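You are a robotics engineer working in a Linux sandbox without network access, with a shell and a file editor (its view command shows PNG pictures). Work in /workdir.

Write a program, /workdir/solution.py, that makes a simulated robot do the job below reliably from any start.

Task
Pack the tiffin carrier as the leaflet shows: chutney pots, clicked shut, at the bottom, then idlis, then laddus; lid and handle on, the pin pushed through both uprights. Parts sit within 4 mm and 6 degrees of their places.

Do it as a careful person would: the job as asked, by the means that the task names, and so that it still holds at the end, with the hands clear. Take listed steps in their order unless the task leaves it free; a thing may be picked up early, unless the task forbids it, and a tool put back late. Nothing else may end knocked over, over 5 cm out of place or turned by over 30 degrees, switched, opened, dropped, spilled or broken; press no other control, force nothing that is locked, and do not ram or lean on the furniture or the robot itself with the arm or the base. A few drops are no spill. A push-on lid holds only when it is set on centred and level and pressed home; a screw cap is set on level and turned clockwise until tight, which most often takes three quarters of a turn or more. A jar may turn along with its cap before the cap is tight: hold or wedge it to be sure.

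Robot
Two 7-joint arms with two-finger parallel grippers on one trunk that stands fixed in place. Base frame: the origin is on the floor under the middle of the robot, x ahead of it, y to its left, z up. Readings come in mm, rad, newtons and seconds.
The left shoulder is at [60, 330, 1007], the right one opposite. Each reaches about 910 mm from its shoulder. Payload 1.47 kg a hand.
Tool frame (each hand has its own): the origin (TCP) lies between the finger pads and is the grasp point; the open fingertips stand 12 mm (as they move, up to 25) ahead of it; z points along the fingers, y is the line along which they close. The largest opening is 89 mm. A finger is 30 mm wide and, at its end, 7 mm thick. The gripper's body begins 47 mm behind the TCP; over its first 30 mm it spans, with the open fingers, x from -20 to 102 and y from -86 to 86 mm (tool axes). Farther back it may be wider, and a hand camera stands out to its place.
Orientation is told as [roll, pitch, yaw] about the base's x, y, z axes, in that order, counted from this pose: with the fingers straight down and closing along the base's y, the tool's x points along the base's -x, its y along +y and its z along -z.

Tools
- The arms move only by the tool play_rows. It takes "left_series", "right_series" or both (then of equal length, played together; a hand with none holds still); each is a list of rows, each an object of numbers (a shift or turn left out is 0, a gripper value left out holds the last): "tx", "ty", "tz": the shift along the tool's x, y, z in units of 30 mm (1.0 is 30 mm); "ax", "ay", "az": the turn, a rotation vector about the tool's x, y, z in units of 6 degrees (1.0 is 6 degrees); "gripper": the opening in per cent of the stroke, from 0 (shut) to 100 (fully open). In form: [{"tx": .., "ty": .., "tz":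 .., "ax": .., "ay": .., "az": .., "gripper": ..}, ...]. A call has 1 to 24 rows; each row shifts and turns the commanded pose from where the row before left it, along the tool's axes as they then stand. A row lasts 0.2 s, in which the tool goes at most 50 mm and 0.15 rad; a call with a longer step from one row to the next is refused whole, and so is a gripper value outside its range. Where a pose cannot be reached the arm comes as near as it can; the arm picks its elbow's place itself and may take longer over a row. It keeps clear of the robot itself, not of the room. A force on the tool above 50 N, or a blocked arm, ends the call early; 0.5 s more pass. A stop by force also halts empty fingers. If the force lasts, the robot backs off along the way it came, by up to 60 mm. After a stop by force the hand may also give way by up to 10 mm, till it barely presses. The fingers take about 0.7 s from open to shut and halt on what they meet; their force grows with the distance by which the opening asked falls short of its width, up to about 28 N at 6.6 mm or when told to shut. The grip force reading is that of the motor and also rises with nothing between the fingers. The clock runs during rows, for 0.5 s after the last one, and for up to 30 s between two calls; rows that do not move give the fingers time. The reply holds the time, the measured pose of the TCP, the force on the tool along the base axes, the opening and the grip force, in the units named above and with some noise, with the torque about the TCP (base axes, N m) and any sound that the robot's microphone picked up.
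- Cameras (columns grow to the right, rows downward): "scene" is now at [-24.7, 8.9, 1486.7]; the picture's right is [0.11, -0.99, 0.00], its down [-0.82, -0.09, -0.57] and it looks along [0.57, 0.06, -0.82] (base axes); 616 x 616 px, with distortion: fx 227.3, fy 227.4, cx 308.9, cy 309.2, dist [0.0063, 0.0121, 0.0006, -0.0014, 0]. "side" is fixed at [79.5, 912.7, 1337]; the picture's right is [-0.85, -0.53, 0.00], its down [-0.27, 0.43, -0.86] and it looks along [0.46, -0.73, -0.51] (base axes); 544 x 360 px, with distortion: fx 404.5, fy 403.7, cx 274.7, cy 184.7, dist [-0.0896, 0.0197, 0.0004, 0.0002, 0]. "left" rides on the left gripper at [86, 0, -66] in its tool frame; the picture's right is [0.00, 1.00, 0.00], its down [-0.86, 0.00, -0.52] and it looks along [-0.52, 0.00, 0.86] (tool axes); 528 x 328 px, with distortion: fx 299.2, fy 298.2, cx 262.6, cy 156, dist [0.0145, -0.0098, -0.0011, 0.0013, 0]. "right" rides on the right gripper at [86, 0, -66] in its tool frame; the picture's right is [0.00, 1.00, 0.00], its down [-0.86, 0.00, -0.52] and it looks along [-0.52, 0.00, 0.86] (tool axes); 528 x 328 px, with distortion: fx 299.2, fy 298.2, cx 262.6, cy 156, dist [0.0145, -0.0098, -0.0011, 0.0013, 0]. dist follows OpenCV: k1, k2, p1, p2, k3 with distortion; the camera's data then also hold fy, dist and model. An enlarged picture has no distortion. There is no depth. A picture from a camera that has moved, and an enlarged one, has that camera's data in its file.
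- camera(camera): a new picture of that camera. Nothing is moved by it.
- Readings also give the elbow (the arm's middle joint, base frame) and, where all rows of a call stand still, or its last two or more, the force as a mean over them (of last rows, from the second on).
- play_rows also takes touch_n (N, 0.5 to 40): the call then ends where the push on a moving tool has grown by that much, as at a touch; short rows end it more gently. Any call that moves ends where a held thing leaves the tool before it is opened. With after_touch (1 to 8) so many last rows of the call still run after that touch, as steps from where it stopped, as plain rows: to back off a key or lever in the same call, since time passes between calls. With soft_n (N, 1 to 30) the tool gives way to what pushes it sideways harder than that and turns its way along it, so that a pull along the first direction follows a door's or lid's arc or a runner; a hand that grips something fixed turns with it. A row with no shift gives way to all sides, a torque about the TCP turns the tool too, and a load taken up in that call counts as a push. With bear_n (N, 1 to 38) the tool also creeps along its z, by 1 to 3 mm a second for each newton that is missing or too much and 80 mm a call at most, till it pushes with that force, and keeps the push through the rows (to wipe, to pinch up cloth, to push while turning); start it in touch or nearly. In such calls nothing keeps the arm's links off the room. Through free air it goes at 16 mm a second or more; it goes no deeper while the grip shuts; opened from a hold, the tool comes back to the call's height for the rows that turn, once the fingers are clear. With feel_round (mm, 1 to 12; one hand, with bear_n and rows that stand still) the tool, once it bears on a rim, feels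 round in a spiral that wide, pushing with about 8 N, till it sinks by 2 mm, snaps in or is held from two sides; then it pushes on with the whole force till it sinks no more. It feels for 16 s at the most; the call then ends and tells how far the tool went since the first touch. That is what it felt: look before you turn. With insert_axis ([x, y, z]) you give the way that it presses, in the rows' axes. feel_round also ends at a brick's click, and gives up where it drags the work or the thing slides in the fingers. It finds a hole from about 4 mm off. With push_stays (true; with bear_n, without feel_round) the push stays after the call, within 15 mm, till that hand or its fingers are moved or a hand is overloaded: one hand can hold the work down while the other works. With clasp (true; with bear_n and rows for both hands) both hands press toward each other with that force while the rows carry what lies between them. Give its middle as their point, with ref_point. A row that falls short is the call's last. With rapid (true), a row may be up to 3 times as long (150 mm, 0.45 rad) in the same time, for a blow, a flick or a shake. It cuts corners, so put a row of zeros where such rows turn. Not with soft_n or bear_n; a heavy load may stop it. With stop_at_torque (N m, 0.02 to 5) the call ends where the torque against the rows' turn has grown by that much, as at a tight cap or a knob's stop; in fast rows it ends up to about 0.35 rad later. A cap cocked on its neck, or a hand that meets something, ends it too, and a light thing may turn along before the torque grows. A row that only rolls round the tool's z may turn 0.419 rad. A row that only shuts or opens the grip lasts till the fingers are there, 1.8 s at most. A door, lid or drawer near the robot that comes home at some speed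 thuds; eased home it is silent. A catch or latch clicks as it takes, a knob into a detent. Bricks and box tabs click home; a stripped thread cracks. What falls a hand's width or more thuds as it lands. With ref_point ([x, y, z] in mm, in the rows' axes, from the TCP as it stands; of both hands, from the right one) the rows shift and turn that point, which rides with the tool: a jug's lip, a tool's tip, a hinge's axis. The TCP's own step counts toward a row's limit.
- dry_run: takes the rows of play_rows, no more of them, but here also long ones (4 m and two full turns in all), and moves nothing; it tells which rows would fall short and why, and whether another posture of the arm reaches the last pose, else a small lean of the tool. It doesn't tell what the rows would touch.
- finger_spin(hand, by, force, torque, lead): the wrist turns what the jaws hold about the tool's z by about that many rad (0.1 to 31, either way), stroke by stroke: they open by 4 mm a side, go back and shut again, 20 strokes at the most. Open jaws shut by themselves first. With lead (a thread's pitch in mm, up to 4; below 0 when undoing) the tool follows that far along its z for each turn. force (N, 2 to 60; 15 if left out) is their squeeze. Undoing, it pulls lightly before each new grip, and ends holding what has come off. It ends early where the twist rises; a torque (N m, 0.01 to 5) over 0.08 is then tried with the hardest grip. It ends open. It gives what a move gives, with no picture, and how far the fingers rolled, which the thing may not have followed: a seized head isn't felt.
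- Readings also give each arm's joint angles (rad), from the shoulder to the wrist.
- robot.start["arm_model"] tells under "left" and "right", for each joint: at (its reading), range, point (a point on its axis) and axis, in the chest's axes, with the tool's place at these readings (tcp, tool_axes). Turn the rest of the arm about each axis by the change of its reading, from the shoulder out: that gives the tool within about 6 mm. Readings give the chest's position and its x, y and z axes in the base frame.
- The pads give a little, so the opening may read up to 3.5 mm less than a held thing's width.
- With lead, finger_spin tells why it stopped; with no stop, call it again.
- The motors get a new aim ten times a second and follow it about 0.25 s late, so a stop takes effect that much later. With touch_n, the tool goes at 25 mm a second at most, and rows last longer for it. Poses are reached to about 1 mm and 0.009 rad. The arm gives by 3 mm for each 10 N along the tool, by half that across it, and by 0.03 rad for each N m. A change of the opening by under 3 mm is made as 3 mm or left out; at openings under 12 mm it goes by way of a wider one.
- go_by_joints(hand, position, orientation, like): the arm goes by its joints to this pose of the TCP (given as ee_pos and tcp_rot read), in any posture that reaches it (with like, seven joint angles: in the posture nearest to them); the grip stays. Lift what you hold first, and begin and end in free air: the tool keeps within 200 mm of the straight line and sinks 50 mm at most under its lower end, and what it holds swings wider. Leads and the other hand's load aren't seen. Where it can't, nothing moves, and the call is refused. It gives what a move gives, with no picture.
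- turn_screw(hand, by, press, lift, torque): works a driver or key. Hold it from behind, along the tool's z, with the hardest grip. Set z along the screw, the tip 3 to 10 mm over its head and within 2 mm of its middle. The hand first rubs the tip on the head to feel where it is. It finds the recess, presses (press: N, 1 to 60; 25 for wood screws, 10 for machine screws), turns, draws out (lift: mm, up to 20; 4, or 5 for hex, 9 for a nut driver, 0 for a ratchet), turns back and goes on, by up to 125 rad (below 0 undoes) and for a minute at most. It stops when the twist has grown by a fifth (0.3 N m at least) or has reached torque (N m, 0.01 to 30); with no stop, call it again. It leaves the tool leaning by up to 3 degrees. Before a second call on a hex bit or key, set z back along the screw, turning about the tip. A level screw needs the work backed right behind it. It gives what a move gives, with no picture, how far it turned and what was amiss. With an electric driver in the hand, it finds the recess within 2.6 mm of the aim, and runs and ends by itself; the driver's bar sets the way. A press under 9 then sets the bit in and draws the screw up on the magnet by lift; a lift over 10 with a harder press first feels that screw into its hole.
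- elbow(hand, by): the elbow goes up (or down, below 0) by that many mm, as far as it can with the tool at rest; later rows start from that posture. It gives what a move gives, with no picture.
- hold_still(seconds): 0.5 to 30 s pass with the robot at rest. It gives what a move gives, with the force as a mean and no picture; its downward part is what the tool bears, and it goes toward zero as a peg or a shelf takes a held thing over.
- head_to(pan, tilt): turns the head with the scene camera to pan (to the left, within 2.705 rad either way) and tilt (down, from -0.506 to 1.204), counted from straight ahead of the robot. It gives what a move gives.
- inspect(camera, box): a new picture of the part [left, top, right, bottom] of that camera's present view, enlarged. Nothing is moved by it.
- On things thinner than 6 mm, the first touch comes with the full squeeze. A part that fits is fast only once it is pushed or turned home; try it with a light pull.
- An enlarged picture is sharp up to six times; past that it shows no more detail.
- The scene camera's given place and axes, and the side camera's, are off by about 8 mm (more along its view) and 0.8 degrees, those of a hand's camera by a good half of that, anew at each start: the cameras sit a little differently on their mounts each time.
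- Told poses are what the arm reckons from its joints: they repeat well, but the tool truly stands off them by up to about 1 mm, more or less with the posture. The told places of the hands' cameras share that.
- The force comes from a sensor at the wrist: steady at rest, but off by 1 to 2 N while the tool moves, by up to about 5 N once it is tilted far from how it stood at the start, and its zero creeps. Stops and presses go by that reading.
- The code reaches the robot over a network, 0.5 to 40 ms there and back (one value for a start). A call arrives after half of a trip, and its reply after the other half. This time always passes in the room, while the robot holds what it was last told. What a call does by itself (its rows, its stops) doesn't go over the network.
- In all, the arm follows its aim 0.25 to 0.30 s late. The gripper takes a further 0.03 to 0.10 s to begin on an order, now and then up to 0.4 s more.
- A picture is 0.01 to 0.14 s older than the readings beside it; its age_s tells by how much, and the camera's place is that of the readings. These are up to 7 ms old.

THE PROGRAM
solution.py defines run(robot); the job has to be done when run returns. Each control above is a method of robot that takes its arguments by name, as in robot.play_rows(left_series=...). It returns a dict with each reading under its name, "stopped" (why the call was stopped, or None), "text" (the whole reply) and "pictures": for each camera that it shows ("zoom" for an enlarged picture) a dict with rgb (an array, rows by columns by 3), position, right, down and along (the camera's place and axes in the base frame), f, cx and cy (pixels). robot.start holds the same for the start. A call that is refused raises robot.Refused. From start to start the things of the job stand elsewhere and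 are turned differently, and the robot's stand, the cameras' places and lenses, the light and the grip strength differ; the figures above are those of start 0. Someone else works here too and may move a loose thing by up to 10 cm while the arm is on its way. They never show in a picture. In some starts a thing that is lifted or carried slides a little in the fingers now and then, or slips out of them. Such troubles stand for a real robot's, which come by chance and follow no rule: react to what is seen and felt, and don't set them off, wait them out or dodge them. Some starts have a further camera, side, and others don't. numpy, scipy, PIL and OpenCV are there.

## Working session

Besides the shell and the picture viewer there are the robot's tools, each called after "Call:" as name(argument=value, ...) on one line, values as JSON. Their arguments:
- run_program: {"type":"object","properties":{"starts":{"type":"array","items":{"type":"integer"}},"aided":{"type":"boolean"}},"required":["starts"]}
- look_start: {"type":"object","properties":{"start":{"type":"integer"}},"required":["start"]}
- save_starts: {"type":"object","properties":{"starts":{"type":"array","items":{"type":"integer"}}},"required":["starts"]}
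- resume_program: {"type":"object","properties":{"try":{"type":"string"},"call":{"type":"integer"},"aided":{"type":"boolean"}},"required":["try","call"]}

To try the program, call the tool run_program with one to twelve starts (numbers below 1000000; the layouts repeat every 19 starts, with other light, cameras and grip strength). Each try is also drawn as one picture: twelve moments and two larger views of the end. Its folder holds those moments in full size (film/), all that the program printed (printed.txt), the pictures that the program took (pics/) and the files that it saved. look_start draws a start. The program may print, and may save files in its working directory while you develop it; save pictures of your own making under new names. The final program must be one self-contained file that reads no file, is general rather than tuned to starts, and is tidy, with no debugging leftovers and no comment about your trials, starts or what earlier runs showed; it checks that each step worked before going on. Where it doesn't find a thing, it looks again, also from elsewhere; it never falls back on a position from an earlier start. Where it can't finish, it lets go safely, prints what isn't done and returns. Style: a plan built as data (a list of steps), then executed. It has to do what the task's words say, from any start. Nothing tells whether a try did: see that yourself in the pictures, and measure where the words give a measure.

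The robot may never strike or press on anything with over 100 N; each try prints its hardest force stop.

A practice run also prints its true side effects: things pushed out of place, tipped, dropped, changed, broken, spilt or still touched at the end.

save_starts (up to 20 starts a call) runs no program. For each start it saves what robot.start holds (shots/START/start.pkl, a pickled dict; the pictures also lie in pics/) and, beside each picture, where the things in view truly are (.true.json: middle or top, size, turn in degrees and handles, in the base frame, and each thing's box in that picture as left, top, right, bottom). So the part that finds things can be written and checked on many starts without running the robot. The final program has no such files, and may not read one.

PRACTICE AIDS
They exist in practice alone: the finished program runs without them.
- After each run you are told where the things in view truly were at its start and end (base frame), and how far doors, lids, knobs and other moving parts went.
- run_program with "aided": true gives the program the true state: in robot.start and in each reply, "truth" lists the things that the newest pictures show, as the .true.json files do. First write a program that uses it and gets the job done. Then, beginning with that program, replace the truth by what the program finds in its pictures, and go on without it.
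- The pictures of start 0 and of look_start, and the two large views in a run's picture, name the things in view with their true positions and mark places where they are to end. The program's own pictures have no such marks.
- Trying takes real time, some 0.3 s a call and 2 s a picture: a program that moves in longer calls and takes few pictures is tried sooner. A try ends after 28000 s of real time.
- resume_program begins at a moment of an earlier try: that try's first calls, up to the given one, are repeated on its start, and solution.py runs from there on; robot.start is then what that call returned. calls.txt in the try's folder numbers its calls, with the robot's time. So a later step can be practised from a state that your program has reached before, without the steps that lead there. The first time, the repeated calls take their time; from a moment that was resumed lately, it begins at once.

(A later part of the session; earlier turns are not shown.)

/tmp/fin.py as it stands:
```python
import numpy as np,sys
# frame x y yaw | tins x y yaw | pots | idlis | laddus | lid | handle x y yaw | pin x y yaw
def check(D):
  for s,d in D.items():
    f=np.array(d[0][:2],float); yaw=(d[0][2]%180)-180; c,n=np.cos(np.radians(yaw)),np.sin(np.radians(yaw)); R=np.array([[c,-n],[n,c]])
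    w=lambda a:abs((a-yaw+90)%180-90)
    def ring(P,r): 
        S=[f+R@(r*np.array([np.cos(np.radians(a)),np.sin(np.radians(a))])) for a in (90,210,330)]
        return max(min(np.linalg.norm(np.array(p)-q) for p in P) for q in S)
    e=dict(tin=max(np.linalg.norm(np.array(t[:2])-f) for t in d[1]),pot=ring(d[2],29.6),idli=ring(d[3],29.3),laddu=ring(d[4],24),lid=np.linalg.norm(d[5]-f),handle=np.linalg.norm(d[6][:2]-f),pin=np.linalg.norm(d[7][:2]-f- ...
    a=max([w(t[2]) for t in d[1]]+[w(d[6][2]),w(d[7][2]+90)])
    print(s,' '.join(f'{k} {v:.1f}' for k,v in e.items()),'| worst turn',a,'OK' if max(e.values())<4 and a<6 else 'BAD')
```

Call:
run_program(starts=[524,525,526,527,528,529,530,531,532,533,534,535])

```text
start 524: the program ran to its end; ended at 1047 s after 662 calls; force stops 0; side effects: none; picture: runs/073_start524/film.png
truly, at the start (base frame, mm): tiffin carrier frame middle [739.0, 13.0, 830.0], turned 96.0 degrees; tiffin tin middle [698.0, 204.0, 764.0], turned -87.0 degrees; tiffin tin middle [716.0, 405.0, 764.0], turned -168.0 degrees; tiffin tin middle [524.0, 457.0, 764.0], turned -148.0 degrees; green chutney pot middle [569.0, 96.0, 755.0], turned 11.0 degrees; small idli middle [743.0, -163.0, 755.0], turned -105.0 degrees; boondi laddu middle [671.0, -150.0, 761.0], turned -105.0 degrees; green chutney pot middle [528.0, 170.0, 755.0], turned -105.0 degrees; small idli middle [724.0, -238.0, 755.0], turned -105.0 degrees; boondi laddu middle [653.0, -219.0, 761.0], turned -105.0 degrees; green chutney pot middle [500.0, 32.0, 755.0], turned -178.0 degrees; small idli middle [704.0, -312.0, 755.0], turned -105.0 degrees; boondi laddu middle [635.0, -289.0, 761.0], turned -105.0 degrees; tiffin lid middle [465.0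, -98.0, 749.0], turned -14.0 degrees; tiffin handle middle [521.0, -308.0, 769.0], turned -56.0 degrees; tiffin locking pin middle [402.0, -286.0, 756.0], turned 179.0 degrees
truly, at the end (base frame, mm): tiffin carrier frame middle [600.0, -5.0, 830.0], turned 90.0 degrees; tiffin tin middle [600.0, -4.0, 768.0], turned -89.0 degrees; tiffin tin middle [600.0, -4.0, 812.0], turned 91.0 degrees; tiffin tin middle [600.0, -6.0, 856.0], turned 90.0 degrees; green chutney pot middle [585.0, 21.0, 763.0], turned -125.0 degrees; small idli middle [586.0, 21.0, 803.0], turned 48.0 degrees; boondi laddu middle [588.0, 15.0, 854.0], turned -75.0 degrees; green chutney pot middle [586.0, -31.0, 763.0], turned -38.0 degrees; small idli middle [630.0, -4.0, 803.0], turned -72.0 degrees; boondi laddu middle [625.0, -6.0, 854.0], turned -108.0 degrees; green chutney pot middle [630.0, -3.0, 763.0], turned 16.0 degrees; small idli middle [586.0, -29.0, 803.0], turned -156.0 degrees; boondi laddu middle [589.0, -27.0, 854.0], turned -12.0 degrees; tiffin lid middle [600.0, -5.0, 884.0], turned 167.0 degrees; tiffin handle middle [600.0, -5.0, 923.0], turned 90.0 degrees; tiffin locking pin middle [601.0, -13.0, 901.0], turned -180.0 degrees
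put tin 1 in the frame: the left hand was stopped on its way: stopped in row 6 (left hand): the held thing left the tool; the commanded pose is now the measured one
pack pot 2: the left hand was stopped on its way: stopped in row 5 (left hand): the held thing left the tool; the commanded pose is now the measured one
The carrier is packed.

start 525: the program ran to its end; ended at 964 s after 630 calls; force stops 0; side effects: none; picture: runs/073_start525/film.png
truly, at the start (base frame, mm): tiffin carrier frame middle [630.0, 70.0, 830.0], turned -146.0 degrees; tiffin tin middle [567.0, 285.0, 764.0], turned -113.0 degrees; tiffin tin middle [584.0, 496.0, 764.0], turned 80.0 degrees; tiffin tin middle [394.0, 473.0, 764.0], turned -120.0 degrees; green chutney pot middle [351.0, 296.0, 755.0], turned 29.0 degrees; small idli middle [595.0, -68.0, 755.0], turned -90.0 degrees; boondi laddu middle [522.0, -73.0, 761.0], turned -90.0 degrees; green chutney pot middle [448.0, 187.0, 755.0], turned -177.0 degrees; small idli middle [595.0, -145.0, 755.0], turned -90.0 degrees; boondi laddu middle [522.0, -145.0, 761.0], turned -90.0 degrees; green chutney pot middle [385.0, 104.0, 755.0], turned -89.0 degrees; small idli middle [595.0, -222.0, 755.0], turned -90.0 degrees; boondi laddu middle [522.0, -217.0, 761.0], turned -90.0 degrees; tiffin lid middle [347.0, -30.0, 749.0], turned -9.0 degrees; tiffin handle middle [509.0, -365.0, 769.0], turned -45.0 degrees; tiffin locking pin middle [334.0, -216.0, 756.0], turned -154.0 degrees
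truly, at the end (base frame, mm): tiffin carrier frame middle [539.0, 67.0, 830.0], turned -88.0 degrees; tiffin tin middle [540.0, 67.0, 768.0], turned -88.0 degrees; tiffin tin middle [539.0, 67.0, 812.0], turned 92.0 degrees; tiffin tin middle [539.0, 66.0, 856.0], turned -88.0 degrees; green chutney pot middle [526.0, 42.0, 763.0], turned 14.0 degrees; small idli middle [525.0, 94.0, 803.0], turned -131.0 degrees; boondi laddu middle [527.0, 88.0, 854.0], turned -109.0 degrees; green chutney pot middle [525.0, 93.0, 763.0], turned 140.0 degrees; small idli middle [569.0, 68.0, 803.0], turned -71.0 degrees; boondi laddu middle [563.0, 68.0, 854.0], turned -106.0 degrees; green chutney pot middle [570.0, 68.0, 763.0], turned 77.0 degrees; small idli middle [526.0, 41.0, 803.0], turned -47.0 degrees; boondi laddu middle [528.0, 45.0, 854.0], turned -46.0 degrees; tiffin lid middle [539.0, 67.0, 884.0], turned 157.0 degrees; tiffin handle middle [539.0, 68.0, 923.0], turned 91.0 degrees; tiffin locking pin middle [540.0, 60.0, 901.0], turned -179.0 degrees
pack pot 3: the fingers did not close on the pot
The carrier is packed.

start 526: the program ran to its end; ended at 955 s after 628 calls; force stops 0; side effects: none; picture: runs/073_start526/film.png
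truly, at the start (base frame, mm): tiffin carrier frame middle [707.0, 138.0, 830.0], turned -126.0 degrees; tiffin tin middle [707.0, 322.0, 764.0], turned 85.0 degrees; tiffin tin middle [781.0, 550.0, 764.0], turned 24.0 degrees; tiffin tin middle [560.0, 529.0, 764.0], turned 9.0 degrees; green chutney pot middle [569.0, 280.0, 755.0], turned -150.0 degrees; small idli middle [725.0, -12.0, 755.0], turned -86.0 degrees; boondi laddu middle [653.0, -23.0, 761.0], turned -86.0 degrees; green chutney pot middle [559.0, 198.0, 755.0], turned 10.0 degrees; small idli middle [731.0, -89.0, 755.0], turned -86.0 degrees; boondi laddu middle [658.0, -94.0, 761.0], turned -86.0 degrees; green chutney pot middle [566.0, 127.0, 755.0], turned 162.0 degrees; small idli middle [737.0, -166.0, 755.0], turned -86.0 degrees; boondi laddu middle [664.0, -166.0, 761.0], turned -86.0 degrees; tiffin lid middle [504.0, 10.0, 749.0], turned -80.0 degrees; tiffin handle middle [641.0, -297.0, 769.0], turned 167.0 degrees; tiffin locking pin middle [488.0, -159.0, 756.0], turned 155.0 degrees
truly, at the end (base frame, mm): tiffin carrier frame middle [485.0, 160.0, 830.0], turned -88.0 degrees; tiffin tin middle [485.0, 160.0, 768.0], turned 93.0 degrees; tiffin tin middle [485.0, 159.0, 856.0], turned -87.0 degrees; tiffin tin middle [486.0, 159.0, 812.0], turned -88.0 degrees; green chutney pot middle [471.0, 133.0, 763.0], turned -78.0 degrees; small idli middle [470.0, 185.0, 803.0], turned 14.0 degrees; boondi laddu middle [472.0, 180.0, 854.0], turned -1.0 degrees; green chutney pot middle [514.0, 160.0, 763.0], turned -99.0 degrees; small idli middle [516.0, 160.0, 803.0], turned -106.0 degrees; boondi laddu middle [509.0, 159.0, 854.0], turned -106.0 degrees; green chutney pot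 middle [469.0, 184.0, 763.0], turned 131.0 degrees; small idli middle [471.0, 133.0, 803.0], turned 98.0 degrees; boondi laddu middle [474.0, 138.0, 854.0], turned -153.0 degrees; tiffin lid middle [485.0, 160.0, 884.0], turned 87.0 degrees; tiffin handle middle [486.0, 160.0, 923.0], turned -88.0 degrees; tiffin locking pin middle [486.0, 150.0, 901.0], turned -178.0 degrees
The carrier is packed.

start 527: the program ran to its end; ended at 1077 s after 704 calls; force stops 0; side effects: none; picture: runs/073_start527/film.png
truly, at the start (base frame, mm): tiffin carrier frame middle [576.0, 129.0, 830.0], turned -75.0 degrees; tiffin tin middle [577.0, 343.0, 764.0], turned -99.0 degrees; tiffin tin middle [555.0, 596.0, 764.0], turned 164.0 degrees; tiffin tin middle [371.0, 510.0, 764.0], turned 28.0 degrees; green chutney pot middle [460.0, 331.0, 755.0], turned -88.0 degrees; small idli middle [609.0, -51.0, 755.0], turned -103.0 degrees; boondi laddu middle [537.0, -40.0, 761.0], turned -103.0 degrees; green chutney pot middle [422.0, 248.0, 755.0], turned -173.0 degrees; small idli middle [592.0, -126.0, 755.0], turned -103.0 degrees; boondi laddu middle [521.0, -110.0, 761.0], turned -103.0 degrees; green chutney pot middle [434.0, 144.0, 755.0], turned 99.0 degrees; small idli middle [575.0, -201.0, 755.0], turned -103.0 degrees; boondi laddu middle [505.0, -180.0, 761.0], turned -103.0 degrees; tiffin lid middle [372.0, -3.0, 749.0], turned -92.0 degrees; tiffin handle middle [533.0, -312.0, 769.0], turned 154.0 degrees; tiffin locking pin middle [341.0, -201.0, 756.0], turned -164.0 degrees
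truly, at the end (base frame, mm): tiffin carrier frame middle [533.0, 101.0, 830.0], turned -89.0 degrees; tiffin tin middle [533.0, 101.0, 768.0], turned -89.0 degrees; tiffin tin middle [533.0, 101.0, 856.0], turned 92.0 degrees; tiffin tin middle [533.0, 101.0, 812.0], turned -88.0 degrees; green chutney pot middle [519.0, 76.0, 763.0], turned -27.0 degrees; small idli middle [518.0, 127.0, 803.0], turned 85.0 degrees; boondi laddu middle [521.0, 121.0, 854.0], turned -131.0 degrees; green chutney pot middle [564.0, 101.0, 763.0], turned 64.0 degrees; small idli middle [563.0, 102.0, 803.0], turned -71.0 degrees; boondi laddu middle [558.0, 102.0, 854.0], turned -107.0 degrees; green chutney pot middle [518.0, 126.0, 763.0], turned 53.0 degrees; small idli middle [520.0, 75.0, 803.0], turned -47.0 degrees; boondi laddu middle [522.0, 80.0, 854.0], turned -47.0 degrees; tiffin lid middle [533.0, 101.0, 884.0], turned -46.0 degrees; tiffin handle middle [534.0, 101.0, 923.0], turned -89.0 degrees; tiffin locking pin middle [534.0, 93.0, 901.0], turned -179.0 degrees
stand the frame within reach: the carrier is not where it was
put tin 3 in the frame: the tin does not go down into its place
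The carrier is packed.

start 528: the program ran to its end; ended at 923 s after 609 calls; force stops 0; side effects: none; picture: runs/073_start528/film.png
truly, at the start (base frame, mm): tiffin carrier frame middle [614.0, -26.0, 830.0], turned 3.0 degrees; tiffin tin middle [583.0, 146.0, 764.0], turned -7.0 degrees; tiffin tin middle [666.0, 336.0, 764.0], turned -120.0 degrees; tiffin tin middle [331.0, 359.0, 764.0], turned -99.0 degrees; green chutney pot middle [444.0, 152.0, 755.0], turned 97.0 degrees; small idli middle [587.0, -161.0, 755.0], turned -95.0 degrees; boondi laddu middle [514.0, -160.0, 761.0], turned -95.0 degrees; green chutney pot middle [353.0, 81.0, 755.0], turned -100.0 degrees; small idli middle [581.0, -238.0, 755.0], turned -95.0 degrees; boondi laddu middle [508.0, -232.0, 761.0], turned -95.0 degrees; green chutney pot middle [446.0, -18.0, 755.0], turned -158.0 degrees; small idli middle [574.0, -315.0, 755.0], turned -95.0 degrees; boondi laddu middle [502.0, -304.0, 761.0], turned -95.0 degrees; tiffin lid middle [376.0, -138.0, 749.0], turned -80.0 degrees; tiffin handle middle [449.0, -468.0, 769.0], turned 167.0 degrees; tiffin locking pin middle [411.0, -326.0, 756.0], turned 160.0 degrees
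truly, at the end (base frame, mm): tiffin carrier frame middle [552.0, 5.0, 830.0], turned 91.0 degrees; tiffin tin middle [552.0, 4.0, 768.0], turned -89.0 degrees; tiffin tin middle [552.0, 4.0, 812.0], turned -88.0 degrees; tiffin tin middle [552.0, 5.0, 856.0], turned 91.0 degrees; green chutney pot middle [583.0, 5.0, 763.0], turned -106.0 degrees; small idli middle [537.0, 29.0, 803.0], turned -131.0 degrees; boondi laddu middle [540.0, 25.0, 854.0], turned -167.0 degrees; green chutney pot middle [539.0, -21.0, 763.0], turned -94.0 degrees; small idli middle [582.0, 5.0, 803.0], turned -71.0 degrees; boondi laddu middle [578.0, 6.0, 854.0], turned -107.0 degrees; green chutney pot middle [537.0, 30.0, 763.0], turned 118.0 degrees; small idli middle [538.0, -21.0, 803.0], turned -47.0 degrees; boondi laddu middle [541.0, -16.0, 854.0], turned -11.0 degrees; tiffin lid middle [552.0, 5.0, 884.0], turned -14.0 degrees; tiffin handle middle [553.0, 5.0, 923.0], turned -89.0 degrees; tiffin locking pin middle [553.0, -3.0, 901.0], turned -180.0 degrees
stand the frame within reach: the carrier is not where it was
The carrier is packed.

start 529: the program ran to its end; ended at 948 s after 602 calls; force stops 0; side effects: none; picture: runs/073_start529/film.png
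truly, at the start (base frame, mm): tiffin carrier frame middle [669.0, 78.0, 830.0], turned 7.0 degrees; tiffin tin middle [717.0, 233.0, 764.0], turned -9.0 degrees; tiffin tin middle [707.0, 480.0, 764.0], turned -171.0 degrees; tiffin tin middle [505.0, 421.0, 764.0], turned -92.0 degrees; green chutney pot middle [580.0, 298.0, 755.0], turned 115.0 degrees; small idli middle [719.0, -68.0, 755.0], turned -86.0 degrees; boondi laddu middle [646.0, -78.0, 761.0], turned -86.0 degrees; green chutney pot middle [589.0, 204.0, 755.0], turned -127.0 degrees; small idli middle [724.0, -145.0, 755.0], turned -86.0 degrees; boondi laddu middle [652.0, -150.0, 761.0], turned -86.0 degrees; green chutney pot middle [552.0, 121.0, 755.0], turned -81.0 degrees; small idli middle [730.0, -221.0, 755.0], turned -86.0 degrees; boondi laddu middle [657.0, -222.0, 761.0], turned -86.0 degrees; tiffin lid middle [480.0, -28.0, 749.0], turned 78.0 degrees; tiffin handle middle [677.0, -357.0, 769.0], turned -9.0 degrees; tiffin locking pin middle [459.0, -242.0, 756.0], turned 165.0 degrees
truly, at the end (base frame, mm): tiffin carrier frame middle [596.0, 33.0, 830.0], turned -90.0 degrees; tiffin tin middle [596.0, 34.0, 768.0], turned -90.0 degrees; tiffin tin middle [595.0, 34.0, 856.0], turned 89.0 degrees; tiffin tin middle [595.0, 33.0, 812.0], turned 89.0 degrees; green chutney pot middle [581.0, 9.0, 763.0], turned -173.0 degrees; small idli middle [580.0, 60.0, 803.0], turned -24.0 degrees; boondi laddu middle [584.0, 55.0, 854.0], turned -60.0 degrees; green chutney pot middle [626.0, 33.0, 763.0], turned 122.0 degrees; small idli middle [626.0, 33.0, 803.0], turned -72.0 degrees; boondi laddu middle [620.0, 34.0, 854.0], turned -107.0 degrees; green chutney pot middle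 [581.0, 60.0, 763.0], turned 125.0 degrees; small idli middle [581.0, 8.0, 803.0], turned -156.0 degrees; boondi laddu middle [584.0, 14.0, 854.0], turned -12.0 degrees; tiffin lid middle [596.0, 33.0, 884.0], turned -72.0 degrees; tiffin handle middle [595.0, 33.0, 923.0], turned 90.0 degrees; tiffin locking pin middle [595.0, 25.0, 901.0], turned 180.0 degrees
The carrier is packed.

start 530: the program ran to its end; ended at 1034 s after 648 calls; force stops 0; side effects: none; picture: runs/073_start530/film.png
truly, at the start (base frame, mm): tiffin carrier frame middle [584.0, 37.0, 830.0], turned -158.0 degrees; tiffin tin middle [621.0, 204.0, 764.0], turned -1.0 degrees; tiffin tin middle [682.0, 435.0, 764.0], turned -11.0 degrees; tiffin tin middle [396.0, 383.0, 764.0], turned -29.0 degrees; green chutney pot middle [424.0, 234.0, 755.0], turned -145.0 degrees; small idli middle [601.0, -129.0, 755.0], turned -66.0 degrees; boondi laddu middle [536.0, -162.0, 761.0], turned -66.0 degrees; green chutney pot middle [365.0, 121.0, 755.0], turned -75.0 degrees; small idli middle [632.0, -199.0, 755.0], turned -66.0 degrees; boondi laddu middle [565.0, -228.0, 761.0], turned -66.0 degrees; green chutney pot middle [380.0, 45.0, 755.0], turned -84.0 degrees; small idli middle [663.0, -270.0, 755.0], turned -66.0 degrees; boondi laddu middle [594.0, -294.0, 761.0], turned -66.0 degrees; tiffin lid middle [362.0, -75.0, 749.0], turned -100.0 degrees; tiffin handle middle [282.0, -265.0, 769.0], turned 85.0 degrees; tiffin locking pin middle [420.0, -316.0, 756.0], turned 165.0 degrees
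truly, at the end (base frame, mm): tiffin carrier frame middle [584.0, 36.0, 830.0], turned -90.0 degrees; tiffin tin middle [584.0, 36.0, 768.0], turned -90.0 degrees; tiffin tin middle [584.0, 37.0, 856.0], turned -89.0 degrees; tiffin tin middle [584.0, 36.0, 812.0], turned 91.0 degrees; green chutney pot middle [569.0, 10.0, 763.0], turned -78.0 degrees; small idli middle [569.0, 61.0, 803.0], turned -131.0 degrees; boondi laddu middle [572.0, 57.0, 854.0], turned -167.0 degrees; green chutney pot middle [613.0, 35.0, 763.0], turned 58.0 degrees; small idli middle [614.0, 36.0, 803.0], turned -71.0 degrees; boondi laddu middle [609.0, 36.0, 854.0], turned -108.0 degrees; green chutney pot middle [568.0, 61.0, 763.0], turned 163.0 degrees; small idli middle [569.0, 9.0, 803.0], turned 97.0 degrees; boondi laddu middle [573.0, 15.0, 854.0], turned -11.0 degrees; tiffin lid middle [584.0, 36.0, 884.0], turned 63.0 degrees; tiffin handle middle [584.0, 36.0, 923.0], turned -89.0 degrees; tiffin locking pin middle [585.0, 29.0, 901.0], turned -180.0 degrees
pack pot 2: the pot slid in the fingers
put the handle on: the handle is not where it was
The carrier is packed.

start 531: the program ran to its end; ended at 965 s after 620 calls; force stops 0; side effects: none; picture: runs/073_start531/film.png
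truly, at the start (base frame, mm): tiffin carrier frame middle [518.0, 61.0, 830.0], turned -96.0 degrees; tiffin tin middle [571.0, 278.0, 764.0], turned -42.0 degrees; tiffin tin middle [594.0, 496.0, 764.0], turned -110.0 degrees; tiffin tin middle [373.0, 439.0, 764.0], turned 79.0 degrees; green chutney pot middle [427.0, 320.0, 755.0], turned -176.0 degrees; small idli middle [632.0, -108.0, 755.0], turned -113.0 degrees; boondi laddu middle [562.0, -85.0, 761.0], turned -113.0 degrees; green chutney pot middle [441.0, 204.0, 755.0], turned -95.0 degrees; small idli middle [602.0, -179.0, 755.0], turned -113.0 degrees; boondi laddu middle [535.0, -151.0, 761.0], turned -113.0 degrees; green chutney pot middle [402.0, 108.0, 755.0], turned -117.0 degrees; small idli middle [572.0, -250.0, 755.0], turned -113.0 degrees; boondi laddu middle [507.0, -218.0, 761.0], turned -113.0 degrees; tiffin lid middle [346.0, -31.0, 749.0], turned 91.0 degrees; tiffin handle middle [398.0, -286.0, 769.0], turned 82.0 degrees; tiffin locking pin middle [327.0, -232.0, 756.0], turned 177.0 degrees
truly, at the end (base frame, mm): tiffin carrier frame middle [516.0, 63.0, 830.0], turned -93.0 degrees; tiffin tin middle [516.0, 62.0, 768.0], turned -93.0 degrees; tiffin tin middle [516.0, 63.0, 856.0], turned -93.0 degrees; tiffin tin middle [516.0, 62.0, 812.0], turned 87.0 degrees; green chutney pot middle [499.0, 38.0, 763.0], turned -158.0 degrees; small idli middle [504.0, 89.0, 803.0], turned 81.0 degrees; boondi laddu middle [505.0, 85.0, 854.0], turned -115.0 degrees; green chutney pot middle [547.0, 60.0, 763.0], turned 149.0 degrees; small idli middle [546.0, 62.0, 803.0], turned -75.0 degrees; boondi laddu middle [540.0, 62.0, 854.0], turned -111.0 degrees; green chutney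 pot middle [504.0, 88.0, 763.0], turned -141.0 degrees; small idli middle [500.0, 38.0, 803.0], turned -51.0 degrees; boondi laddu middle [502.0, 43.0, 854.0], turned -51.0 degrees; tiffin lid middle [516.0, 63.0, 884.0], turned -80.0 degrees; tiffin handle middle [516.0, 63.0, 923.0], turned -93.0 degrees; tiffin locking pin middle [516.0, 54.0, 901.0], turned 176.0 degrees
pack pot 3: the pot slid in the fingers
pack pot 3: the left hand was stopped on its way: stopped in row 9 (left hand): the held thing left the tool; the commanded pose is now the measured one
The carrier is packed.

start 532: the program ran to its end; ended at 975 s after 633 calls; force stops 0; side effects: none; picture: runs/073_start532/film.png
truly, at the start (base frame, mm): tiffin carrier frame middle [632.0, 66.0, 830.0], turned -94.0 degrees; tiffin tin middle [727.0, 236.0, 764.0], turned -114.0 degrees; tiffin tin middle [700.0, 453.0, 764.0], turned -94.0 degrees; tiffin tin middle [532.0, 516.0, 764.0], turned 103.0 degrees; green chutney pot middle [510.0, 304.0, 755.0], turned 73.0 degrees; small idli middle [739.0, -88.0, 755.0], turned -74.0 degrees; boondi laddu middle [670.0, -113.0, 761.0], turned -74.0 degrees; green chutney pot middle [536.0, 184.0, 755.0], turned 71.0 degrees; small idli middle [760.0, -162.0, 755.0], turned -74.0 degrees; boondi laddu middle [690.0, -182.0, 761.0], turned -74.0 degrees; green chutney pot middle [498.0, 88.0, 755.0], turned -150.0 degrees; small idli middle [782.0, -236.0, 755.0], turned -74.0 degrees; boondi laddu middle [710.0, -251.0, 761.0], turned -74.0 degrees; tiffin lid middle [482.0, -44.0, 749.0], turned 0.0 degrees; tiffin handle middle [455.0, -383.0, 769.0], turned -8.0 degrees; tiffin locking pin middle [496.0, -232.0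, 756.0], turned -169.0 degrees
truly, at the end (base frame, mm): tiffin carrier frame middle [504.0, 109.0, 830.0], turned -90.0 degrees; tiffin tin middle [504.0, 109.0, 768.0], turned -90.0 degrees; tiffin tin middle [504.0, 107.0, 812.0], turned 91.0 degrees; tiffin tin middle [504.0, 108.0, 856.0], turned 91.0 degrees; green chutney pot middle [489.0, 83.0, 763.0], turned 133.0 degrees; small idli middle [488.0, 134.0, 803.0], turned 12.0 degrees; boondi laddu middle [492.0, 129.0, 854.0], turned -111.0 degrees; green chutney pot middle [534.0, 109.0, 763.0], turned -126.0 degrees; small idli middle [534.0, 108.0, 803.0], turned -72.0 degrees; boondi laddu middle [528.0, 109.0, 854.0], turned -144.0 degrees; green chutney pot middle [488.0, 135.0, 763.0], turned 164.0 degrees; small idli middle [489.0, 83.0, 803.0], turned -156.0 degrees; boondi laddu middle [492.0, 87.0, 854.0], turned 96.0 degrees; tiffin lid middle [504.0, 109.0, 884.0], turned -180.0 degrees; tiffin handle middle [504.0, 109.0, 923.0], turned 90.0 degrees; tiffin locking pin middle [504.0, 101.0, 901.0], turned 180.0 degrees
pack pot 2: the fingers did not close on the pot
The carrier is packed.

start 533: the program ran to its end; ended at 1141 s after 708 calls; force stops 0; side effects: none; picture: runs/073_start533/film.png
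truly, at the start (base frame, mm): tiffin carrier frame middle [677.0, 117.0, 830.0], turned 176.0 degrees; tiffin tin middle [738.0, 301.0, 764.0], turned 12.0 degrees; tiffin tin middle [786.0, 507.0, 764.0], turned -108.0 degrees; tiffin tin middle [521.0, 490.0, 764.0], turned 101.0 degrees; green chutney pot middle [598.0, 315.0, 755.0], turned -78.0 degrees; small idli middle [771.0, -41.0, 755.0], turned -82.0 degrees; boondi laddu middle [699.0, -56.0, 761.0], turned -82.0 degrees; green chutney pot middle [614.0, 233.0, 755.0], turned -58.0 degrees; small idli middle [781.0, -118.0, 755.0], turned -82.0 degrees; boondi laddu middle [709.0, -128.0, 761.0], turned -82.0 degrees; green chutney pot middle [544.0, 116.0, 755.0], turned 3.0 degrees; small idli middle [792.0, -194.0, 755.0], turned -82.0 degrees; boondi laddu middle [719.0, -199.0, 761.0], turned -82.0 degrees; tiffin lid middle [505.0, 9.0, 749.0], turned -96.0 degrees; tiffin handle middle [568.0, -282.0, 769.0], turned 106.0 degrees; tiffin locking pin middle [469.0, -177.0, 756.0], turned 168.0 degrees
truly, at the end (base frame, mm): tiffin carrier frame middle [622.0, 63.0, 830.0], turned 89.0 degrees; tiffin tin middle [622.0, 65.0, 768.0], turned 89.0 degrees; tiffin tin middle [621.0, 65.0, 856.0], turned -91.0 degrees; tiffin tin middle [622.0, 64.0, 812.0], turned -91.0 degrees; green chutney pot middle [608.0, 40.0, 763.0], turned -11.0 degrees; small idli middle [608.0, 89.0, 803.0], turned 11.0 degrees; boondi laddu middle [609.0, 85.0, 854.0], turned -39.0 degrees; green chutney pot middle [652.0, 65.0, 763.0], turned -172.0 degrees; small idli middle [652.0, 63.0, 803.0], turned -1.0 degrees; boondi laddu middle [646.0, 64.0, 854.0], turned -108.0 degrees; green chutney pot middle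 [607.0, 91.0, 763.0], turned -165.0 degrees; small idli middle [607.0, 39.0, 803.0], turned -85.0 degrees; boondi laddu middle [609.0, 43.0, 854.0], turned -105.0 degrees; tiffin lid middle [622.0, 63.0, 884.0], turned 113.0 degrees; tiffin handle middle [623.0, 64.0, 923.0], turned -91.0 degrees; tiffin locking pin middle [622.0, 57.0, 901.0], turned 179.0 degrees
pack pot 1: the pot is not seen to sit in its place
pack pot 1: the pot does not go down into its place
The carrier is packed.

start 534: the program ran to its end; ended at 1085 s after 677 calls; force stops 0; side effects: none; picture: runs/073_start534/film.png
truly, at the start (base frame, mm): tiffin carrier frame middle [706.0, 133.0, 830.0], turned 157.0 degrees; tiffin tin middle [684.0, 308.0, 764.0], turned -78.0 degrees; tiffin tin middle [657.0, 524.0, 764.0], turned -130.0 degrees; tiffin tin middle [462.0, 561.0, 764.0], turned -30.0 degrees; green chutney pot middle [550.0, 340.0, 755.0], turned -113.0 degrees; small idli middle [714.0, -6.0, 755.0], turned -88.0 degrees; boondi laddu middle [641.0, -14.0, 761.0], turned -88.0 degrees; green chutney pot middle [502.0, 258.0, 755.0], turned -58.0 degrees; small idli middle [717.0, -83.0, 755.0], turned -88.0 degrees; boondi laddu middle [644.0, -86.0, 761.0], turned -88.0 degrees; green chutney pot middle [558.0, 184.0, 755.0], turned -8.0 degrees; small idli middle [720.0, -160.0, 755.0], turned -88.0 degrees; boondi laddu middle [647.0, -157.0, 761.0], turned -88.0 degrees; tiffin lid middle [498.0, 30.0, 749.0], turned -95.0 degrees; tiffin handle middle [651.0, -275.0, 769.0], turned -179.0 degrees; tiffin locking pin middle [504.0, -252.0, 756.0], turned 177.0 degrees
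truly, at the end (base frame, mm): tiffin carrier frame middle [544.0, 173.0, 830.0], turned 90.0 degrees; tiffin tin middle [544.0, 172.0, 768.0], turned -91.0 degrees; tiffin tin middle [544.0, 172.0, 812.0], turned 90.0 degrees; tiffin tin middle [544.0, 174.0, 856.0], turned -91.0 degrees; green chutney pot middle [529.0, 147.0, 763.0], turned -56.0 degrees; small idli middle [529.0, 198.0, 803.0], turned 84.0 degrees; boondi laddu middle [532.0, 195.0, 854.0], turned 12.0 degrees; green chutney pot middle [574.0, 171.0, 763.0], turned -180.0 degrees; small idli middle [574.0, 172.0, 803.0], turned -1.0 degrees; boondi laddu middle [568.0, 173.0, 854.0], turned -103.0 degrees; green chutney pot middle [530.0, 198.0, 763.0], turned -176.0 degrees; small idli middle [529.0, 148.0, 803.0], turned 96.0 degrees; boondi laddu middle [532.0, 153.0, 854.0], turned 168.0 degrees; tiffin lid middle [544.0, 173.0, 884.0], turned 145.0 degrees; tiffin handle middle [544.0, 172.0, 923.0], turned 89.0 degrees; tiffin locking pin middle [544.0, 163.0, 901.0], turned 178.0 degrees
stand the frame within reach: the carrier is not where it was
The carrier is packed.

start 535: the program ran to its end; ended at 1111 s after 701 calls; force stops 0; side effects: none; picture: runs/073_start535/film.png
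truly, at the start (base frame, mm): tiffin carrier frame middle [492.0, 125.0, 830.0], turned 2.0 degrees; tiffin tin middle [547.0, 268.0, 764.0], turned 176.0 degrees; tiffin tin middle [653.0, 436.0, 764.0], turned 179.0 degrees; tiffin tin middle [321.0, 561.0, 764.0], turned -38.0 degrees; green chutney pot middle [495.0, 396.0, 755.0], turned -41.0 degrees; small idli middle [622.0, -32.0, 755.0], turned -86.0 degrees; boondi laddu middle [549.0, -42.0, 761.0], turned -86.0 degrees; green chutney pot middle [424.0, 307.0, 755.0], turned -98.0 degrees; small idli middle [627.0, -109.0, 755.0], turned -86.0 degrees; boondi laddu middle [554.0, -114.0, 761.0], turned -86.0 degrees; green chutney pot middle [340.0, 186.0, 755.0], turned 51.0 degrees; small idli middle [632.0, -186.0, 755.0], turned -86.0 degrees; boondi laddu middle [559.0, -185.0, 761.0], turned -86.0 degrees; tiffin lid middle [349.0, 2.0, 749.0], turned -3.0 degrees; tiffin handle middle [507.0, -293.0, 769.0], turned 177.0 degrees; tiffin locking pin middle [246.0, -133.0, 756.0], turned 176.0 degrees
truly, at the end (base frame, mm): tiffin carrier frame middle [492.0, 125.0, 830.0], turned 92.0 degrees; tiffin tin middle [492.0, 125.0, 768.0], turned 91.0 degrees; tiffin tin middle [493.0, 125.0, 812.0], turned -88.0 degrees; tiffin tin middle [492.0, 124.0, 856.0], turned -88.0 degrees; green chutney pot middle [478.0, 99.0, 763.0], turned 16.0 degrees; small idli middle [476.0, 150.0, 803.0], turned 50.0 degrees; boondi laddu middle [480.0, 145.0, 854.0], turned -167.0 degrees; green chutney pot middle [521.0, 126.0, 763.0], turned 139.0 degrees; small idli middle [522.0, 126.0, 803.0], turned -70.0 degrees; boondi laddu middle [516.0, 125.0, 854.0], turned -106.0 degrees; green chutney pot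 middle [477.0, 151.0, 763.0], turned 4.0 degrees; small idli middle [479.0, 99.0, 803.0], turned -47.0 degrees; boondi laddu middle [481.0, 103.0, 854.0], turned -10.0 degrees; tiffin lid middle [492.0, 125.0, 884.0], turned 163.0 degrees; tiffin handle middle [492.0, 125.0, 923.0], turned -89.0 degrees; tiffin locking pin middle [492.0, 117.0, 901.0], turned -178.0 degrees
pack pot 1: the pot slid in the fingers
click on cap 3: the left hand was stopped on its way: stopped in row 5 (left hand): the held thing left the tool; the commanded pose is now the measured one
pack idli 2: the fingers did not find the idli
The carrier is packed.
```

```bash
cd /workdir && cat > /tmp/fin073.py <<'E'
exec(open('/tmp/fin.py').read())
check({
524:[(600,-5,90),[(600,-4,-89),(600,-4,91),(600,-6,90)],[(585,21),(586,-31),(630,-3)],[(586,21),(630,-4),(586,-29)],[(588,15),(625,-6),(589,-27)],(600,-5),(600,-5,90),(601,-13,-180)],
525:[(539,67,-88),[(540,67,-88),(539,67,92),(539,66,-88)],[(526,42),(525,93),(570,68)],[(525,94),(569,68),(526,41)],[(527,88),(563,68),(528,45)],(539,67),(539,68,91),(540,60,-179)],
526:[(485,160,-88),[(485,160,93),(485,159,-87),(486,159,-88)],[(471,133),(514,160),(469,184)],[(470,185),(516,160),(471,133)],[(472,180),(509,159),(474,138)],(485,160),(486,160,-88),(486,150,-178)],
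527:[(533,101,-89),[(533,101,-89),(533,101,92),(533,101,-88)],[(519,76),(564,101),(518,126)],[(518,127),(563,102),(520,75)],[(521,121),(558,102),(522,80)],(533,101),(534,101,-89),(534,93,-179)],
528:[(552,5,91),[(552,4,-89),(552,4,-88),(552,5,91)],[(583,5),(539,-21),(537,30)],[(537,29),(582,5),(538,-21)],[(540,25),(578,6),(541,-16)],(552,5),(553,5,-89),(553,-3,-180)],
529:[(596,33,-90),[(596,34,-90),(595,34,89),(595,33,89)],[(581,9),(626,33),(581,60)],[(580,60),(626,33),(581,8)],[(584,55),(620,34),(584,14)],(596,33),(595,33,90),(595,25,180)],
530:[(584,36,-90),[(584,36,-90),(584,37,-89),(584,36,91)],[(569,10),(613,35),(568,61)],[(569,61),(614,36),(569,9)],[(572,57),(609,36),(573,15)],(584,36),(584,36,-89),(585,29,-180)],
531:[(516,63,-93),[(516,62,-93),(516,63,-93),(516,62,87)],[(499,38),(547,60),(504,88)],[(504,89),(546,62),(500,38)],[(505,85),(540,62),(502,43)],(516,63),(516,63,-93),(516,54,176)],
532:[(504,109,-90),[(504,109,-90),(504,107,91),(504,108,91)],[(489,83),(534,109),(488,135)],[(488,134),(534,108),(489,83)],[(492,129),(528,109),(492,87)],(504,109),(504,109,90),(504,101,180)],
533:[(622,63,89),[(622,65,89),(621,65,-91),(622,64,-91)],[(608,40),(652,65),(607,91)],[(608,89),(652,63),(607,39)],[(609,85),(646,64),(609,43)],(622,63),(623,64,-91),(622,57,179)],
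534:[(544,173,90),[(544,172,-91),(544,172,90),(544,174,-91)],[(529,147),(574,171),(530,198)],[(529,198),(574,172),(529,148)],[(532,195),(568,173),(532,153)],(544,173),(544,172,89),(544,163,178)],
535:[(492,125,92),[(492,125,91),(493,125,-88),(492,124,-88)],[(478,99),(521,126),(477,151)],[(476,150),(522,126),(479,99)],[(480,145),(516,125),(481,103)],(492,125),(492,125,-89),(492,117,-178)],
})
E
python3 /tmp/fin073.py; cmp solution.py runs/073_start535/solution.py && echo same
```

```text
524 tin 1.0 pot 2.0 idli 1.5 laddu 1.6 lid 0.0 handle 0.0 pin 1.0 | worst turn 1 OK
525 tin 1.0 pot 1.9 idli 2.6 laddu 1.0 lid 0.0 handle 1.0 pin 1.0 | worst turn 1 OK
526 tin 1.4 pot 1.2 idli 2.0 laddu 1.8 lid 0.0 handle 1.0 pin 2.4 | worst turn 1 OK
527 tin 0.0 pot 1.5 idli 1.3 laddu 1.2 lid 0.0 handle 1.0 pin 0.9 | worst turn 1 OK
528 tin 1.0 pot 1.5 idli 1.1 laddu 2.1 lid 0.0 handle 1.0 pin 0.9 | worst turn 1 OK
529 tin 1.4 pot 1.6 idli 2.1 laddu 1.8 lid 0.0 handle 1.0 pin 1.0 | worst turn 1 OK
530 tin 1.0 pot 1.4 idli 1.7 laddu 1.0 lid 0.0 handle 0.0 pin 1.2 | worst turn 1 OK
531 tin 1.0 pot 2.0 idli 1.3 laddu 0.9 lid 0.0 handle 0.0 pin 1.4 | worst turn 1 OK
532 tin 2.0 pot 1.3 idli 1.4 laddu 1.2 lid 0.0 handle 0.0 pin 0.3 | worst turn 1 OK
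533 tin 2.2 pot 2.7 idli 1.1 laddu 1.7 lid 0.0 handle 1.4 pin 1.7 | worst turn 0 OK
534 tin 1.0 pot 2.0 idli 1.2 laddu 1.2 lid 0.0 handle 1.0 pin 2.3 | worst turn 2 OK
535 tin 1.0 pot 1.1 idli 0.8 laddu 0.9 lid 0.0 handle 0.0 pin 0.4 | worst turn 1 OK
same
```

View /workdir/runs/073_start535/film.png

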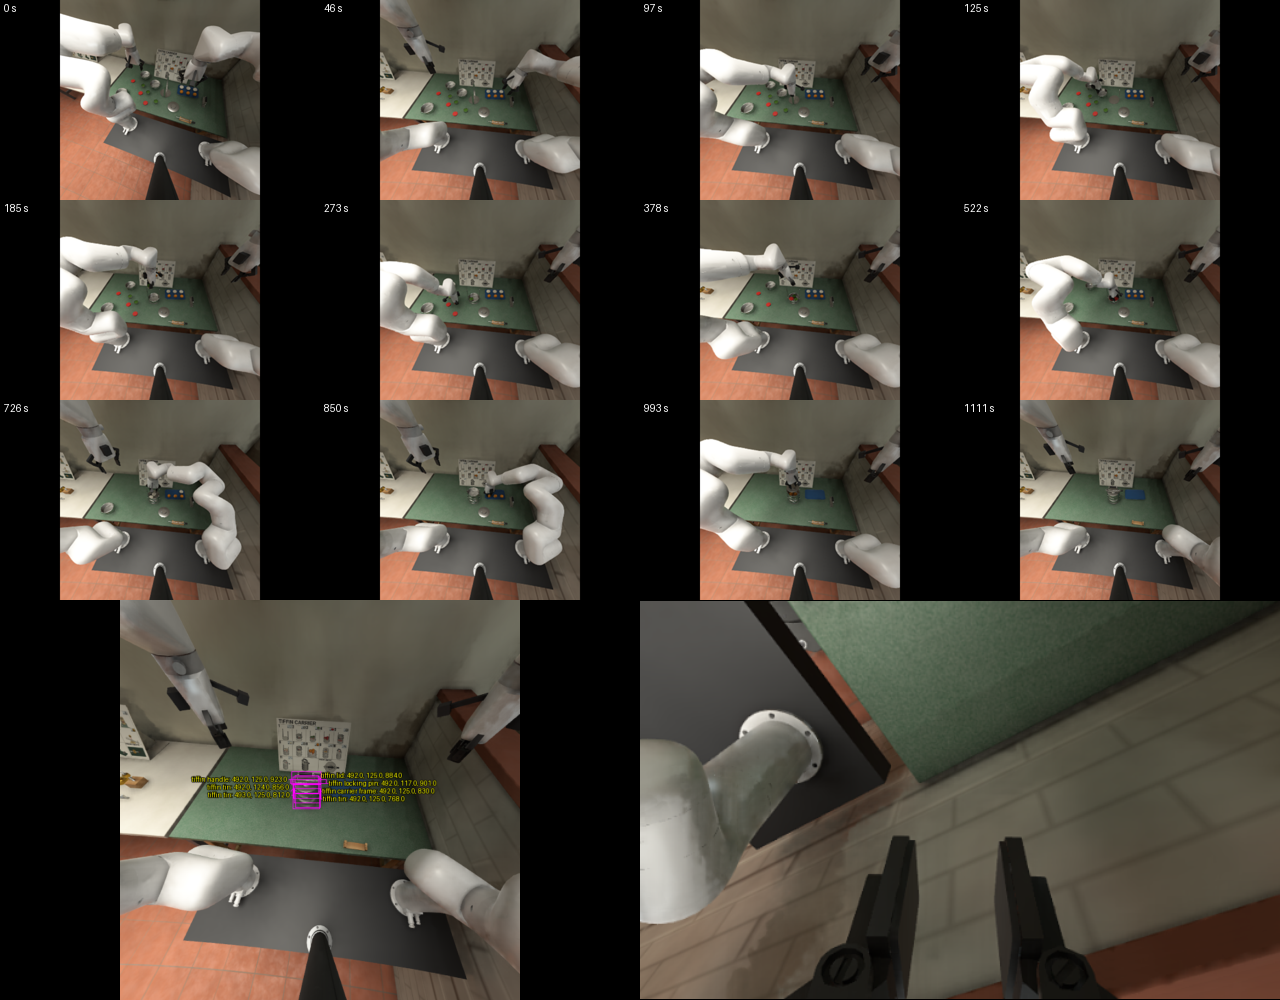

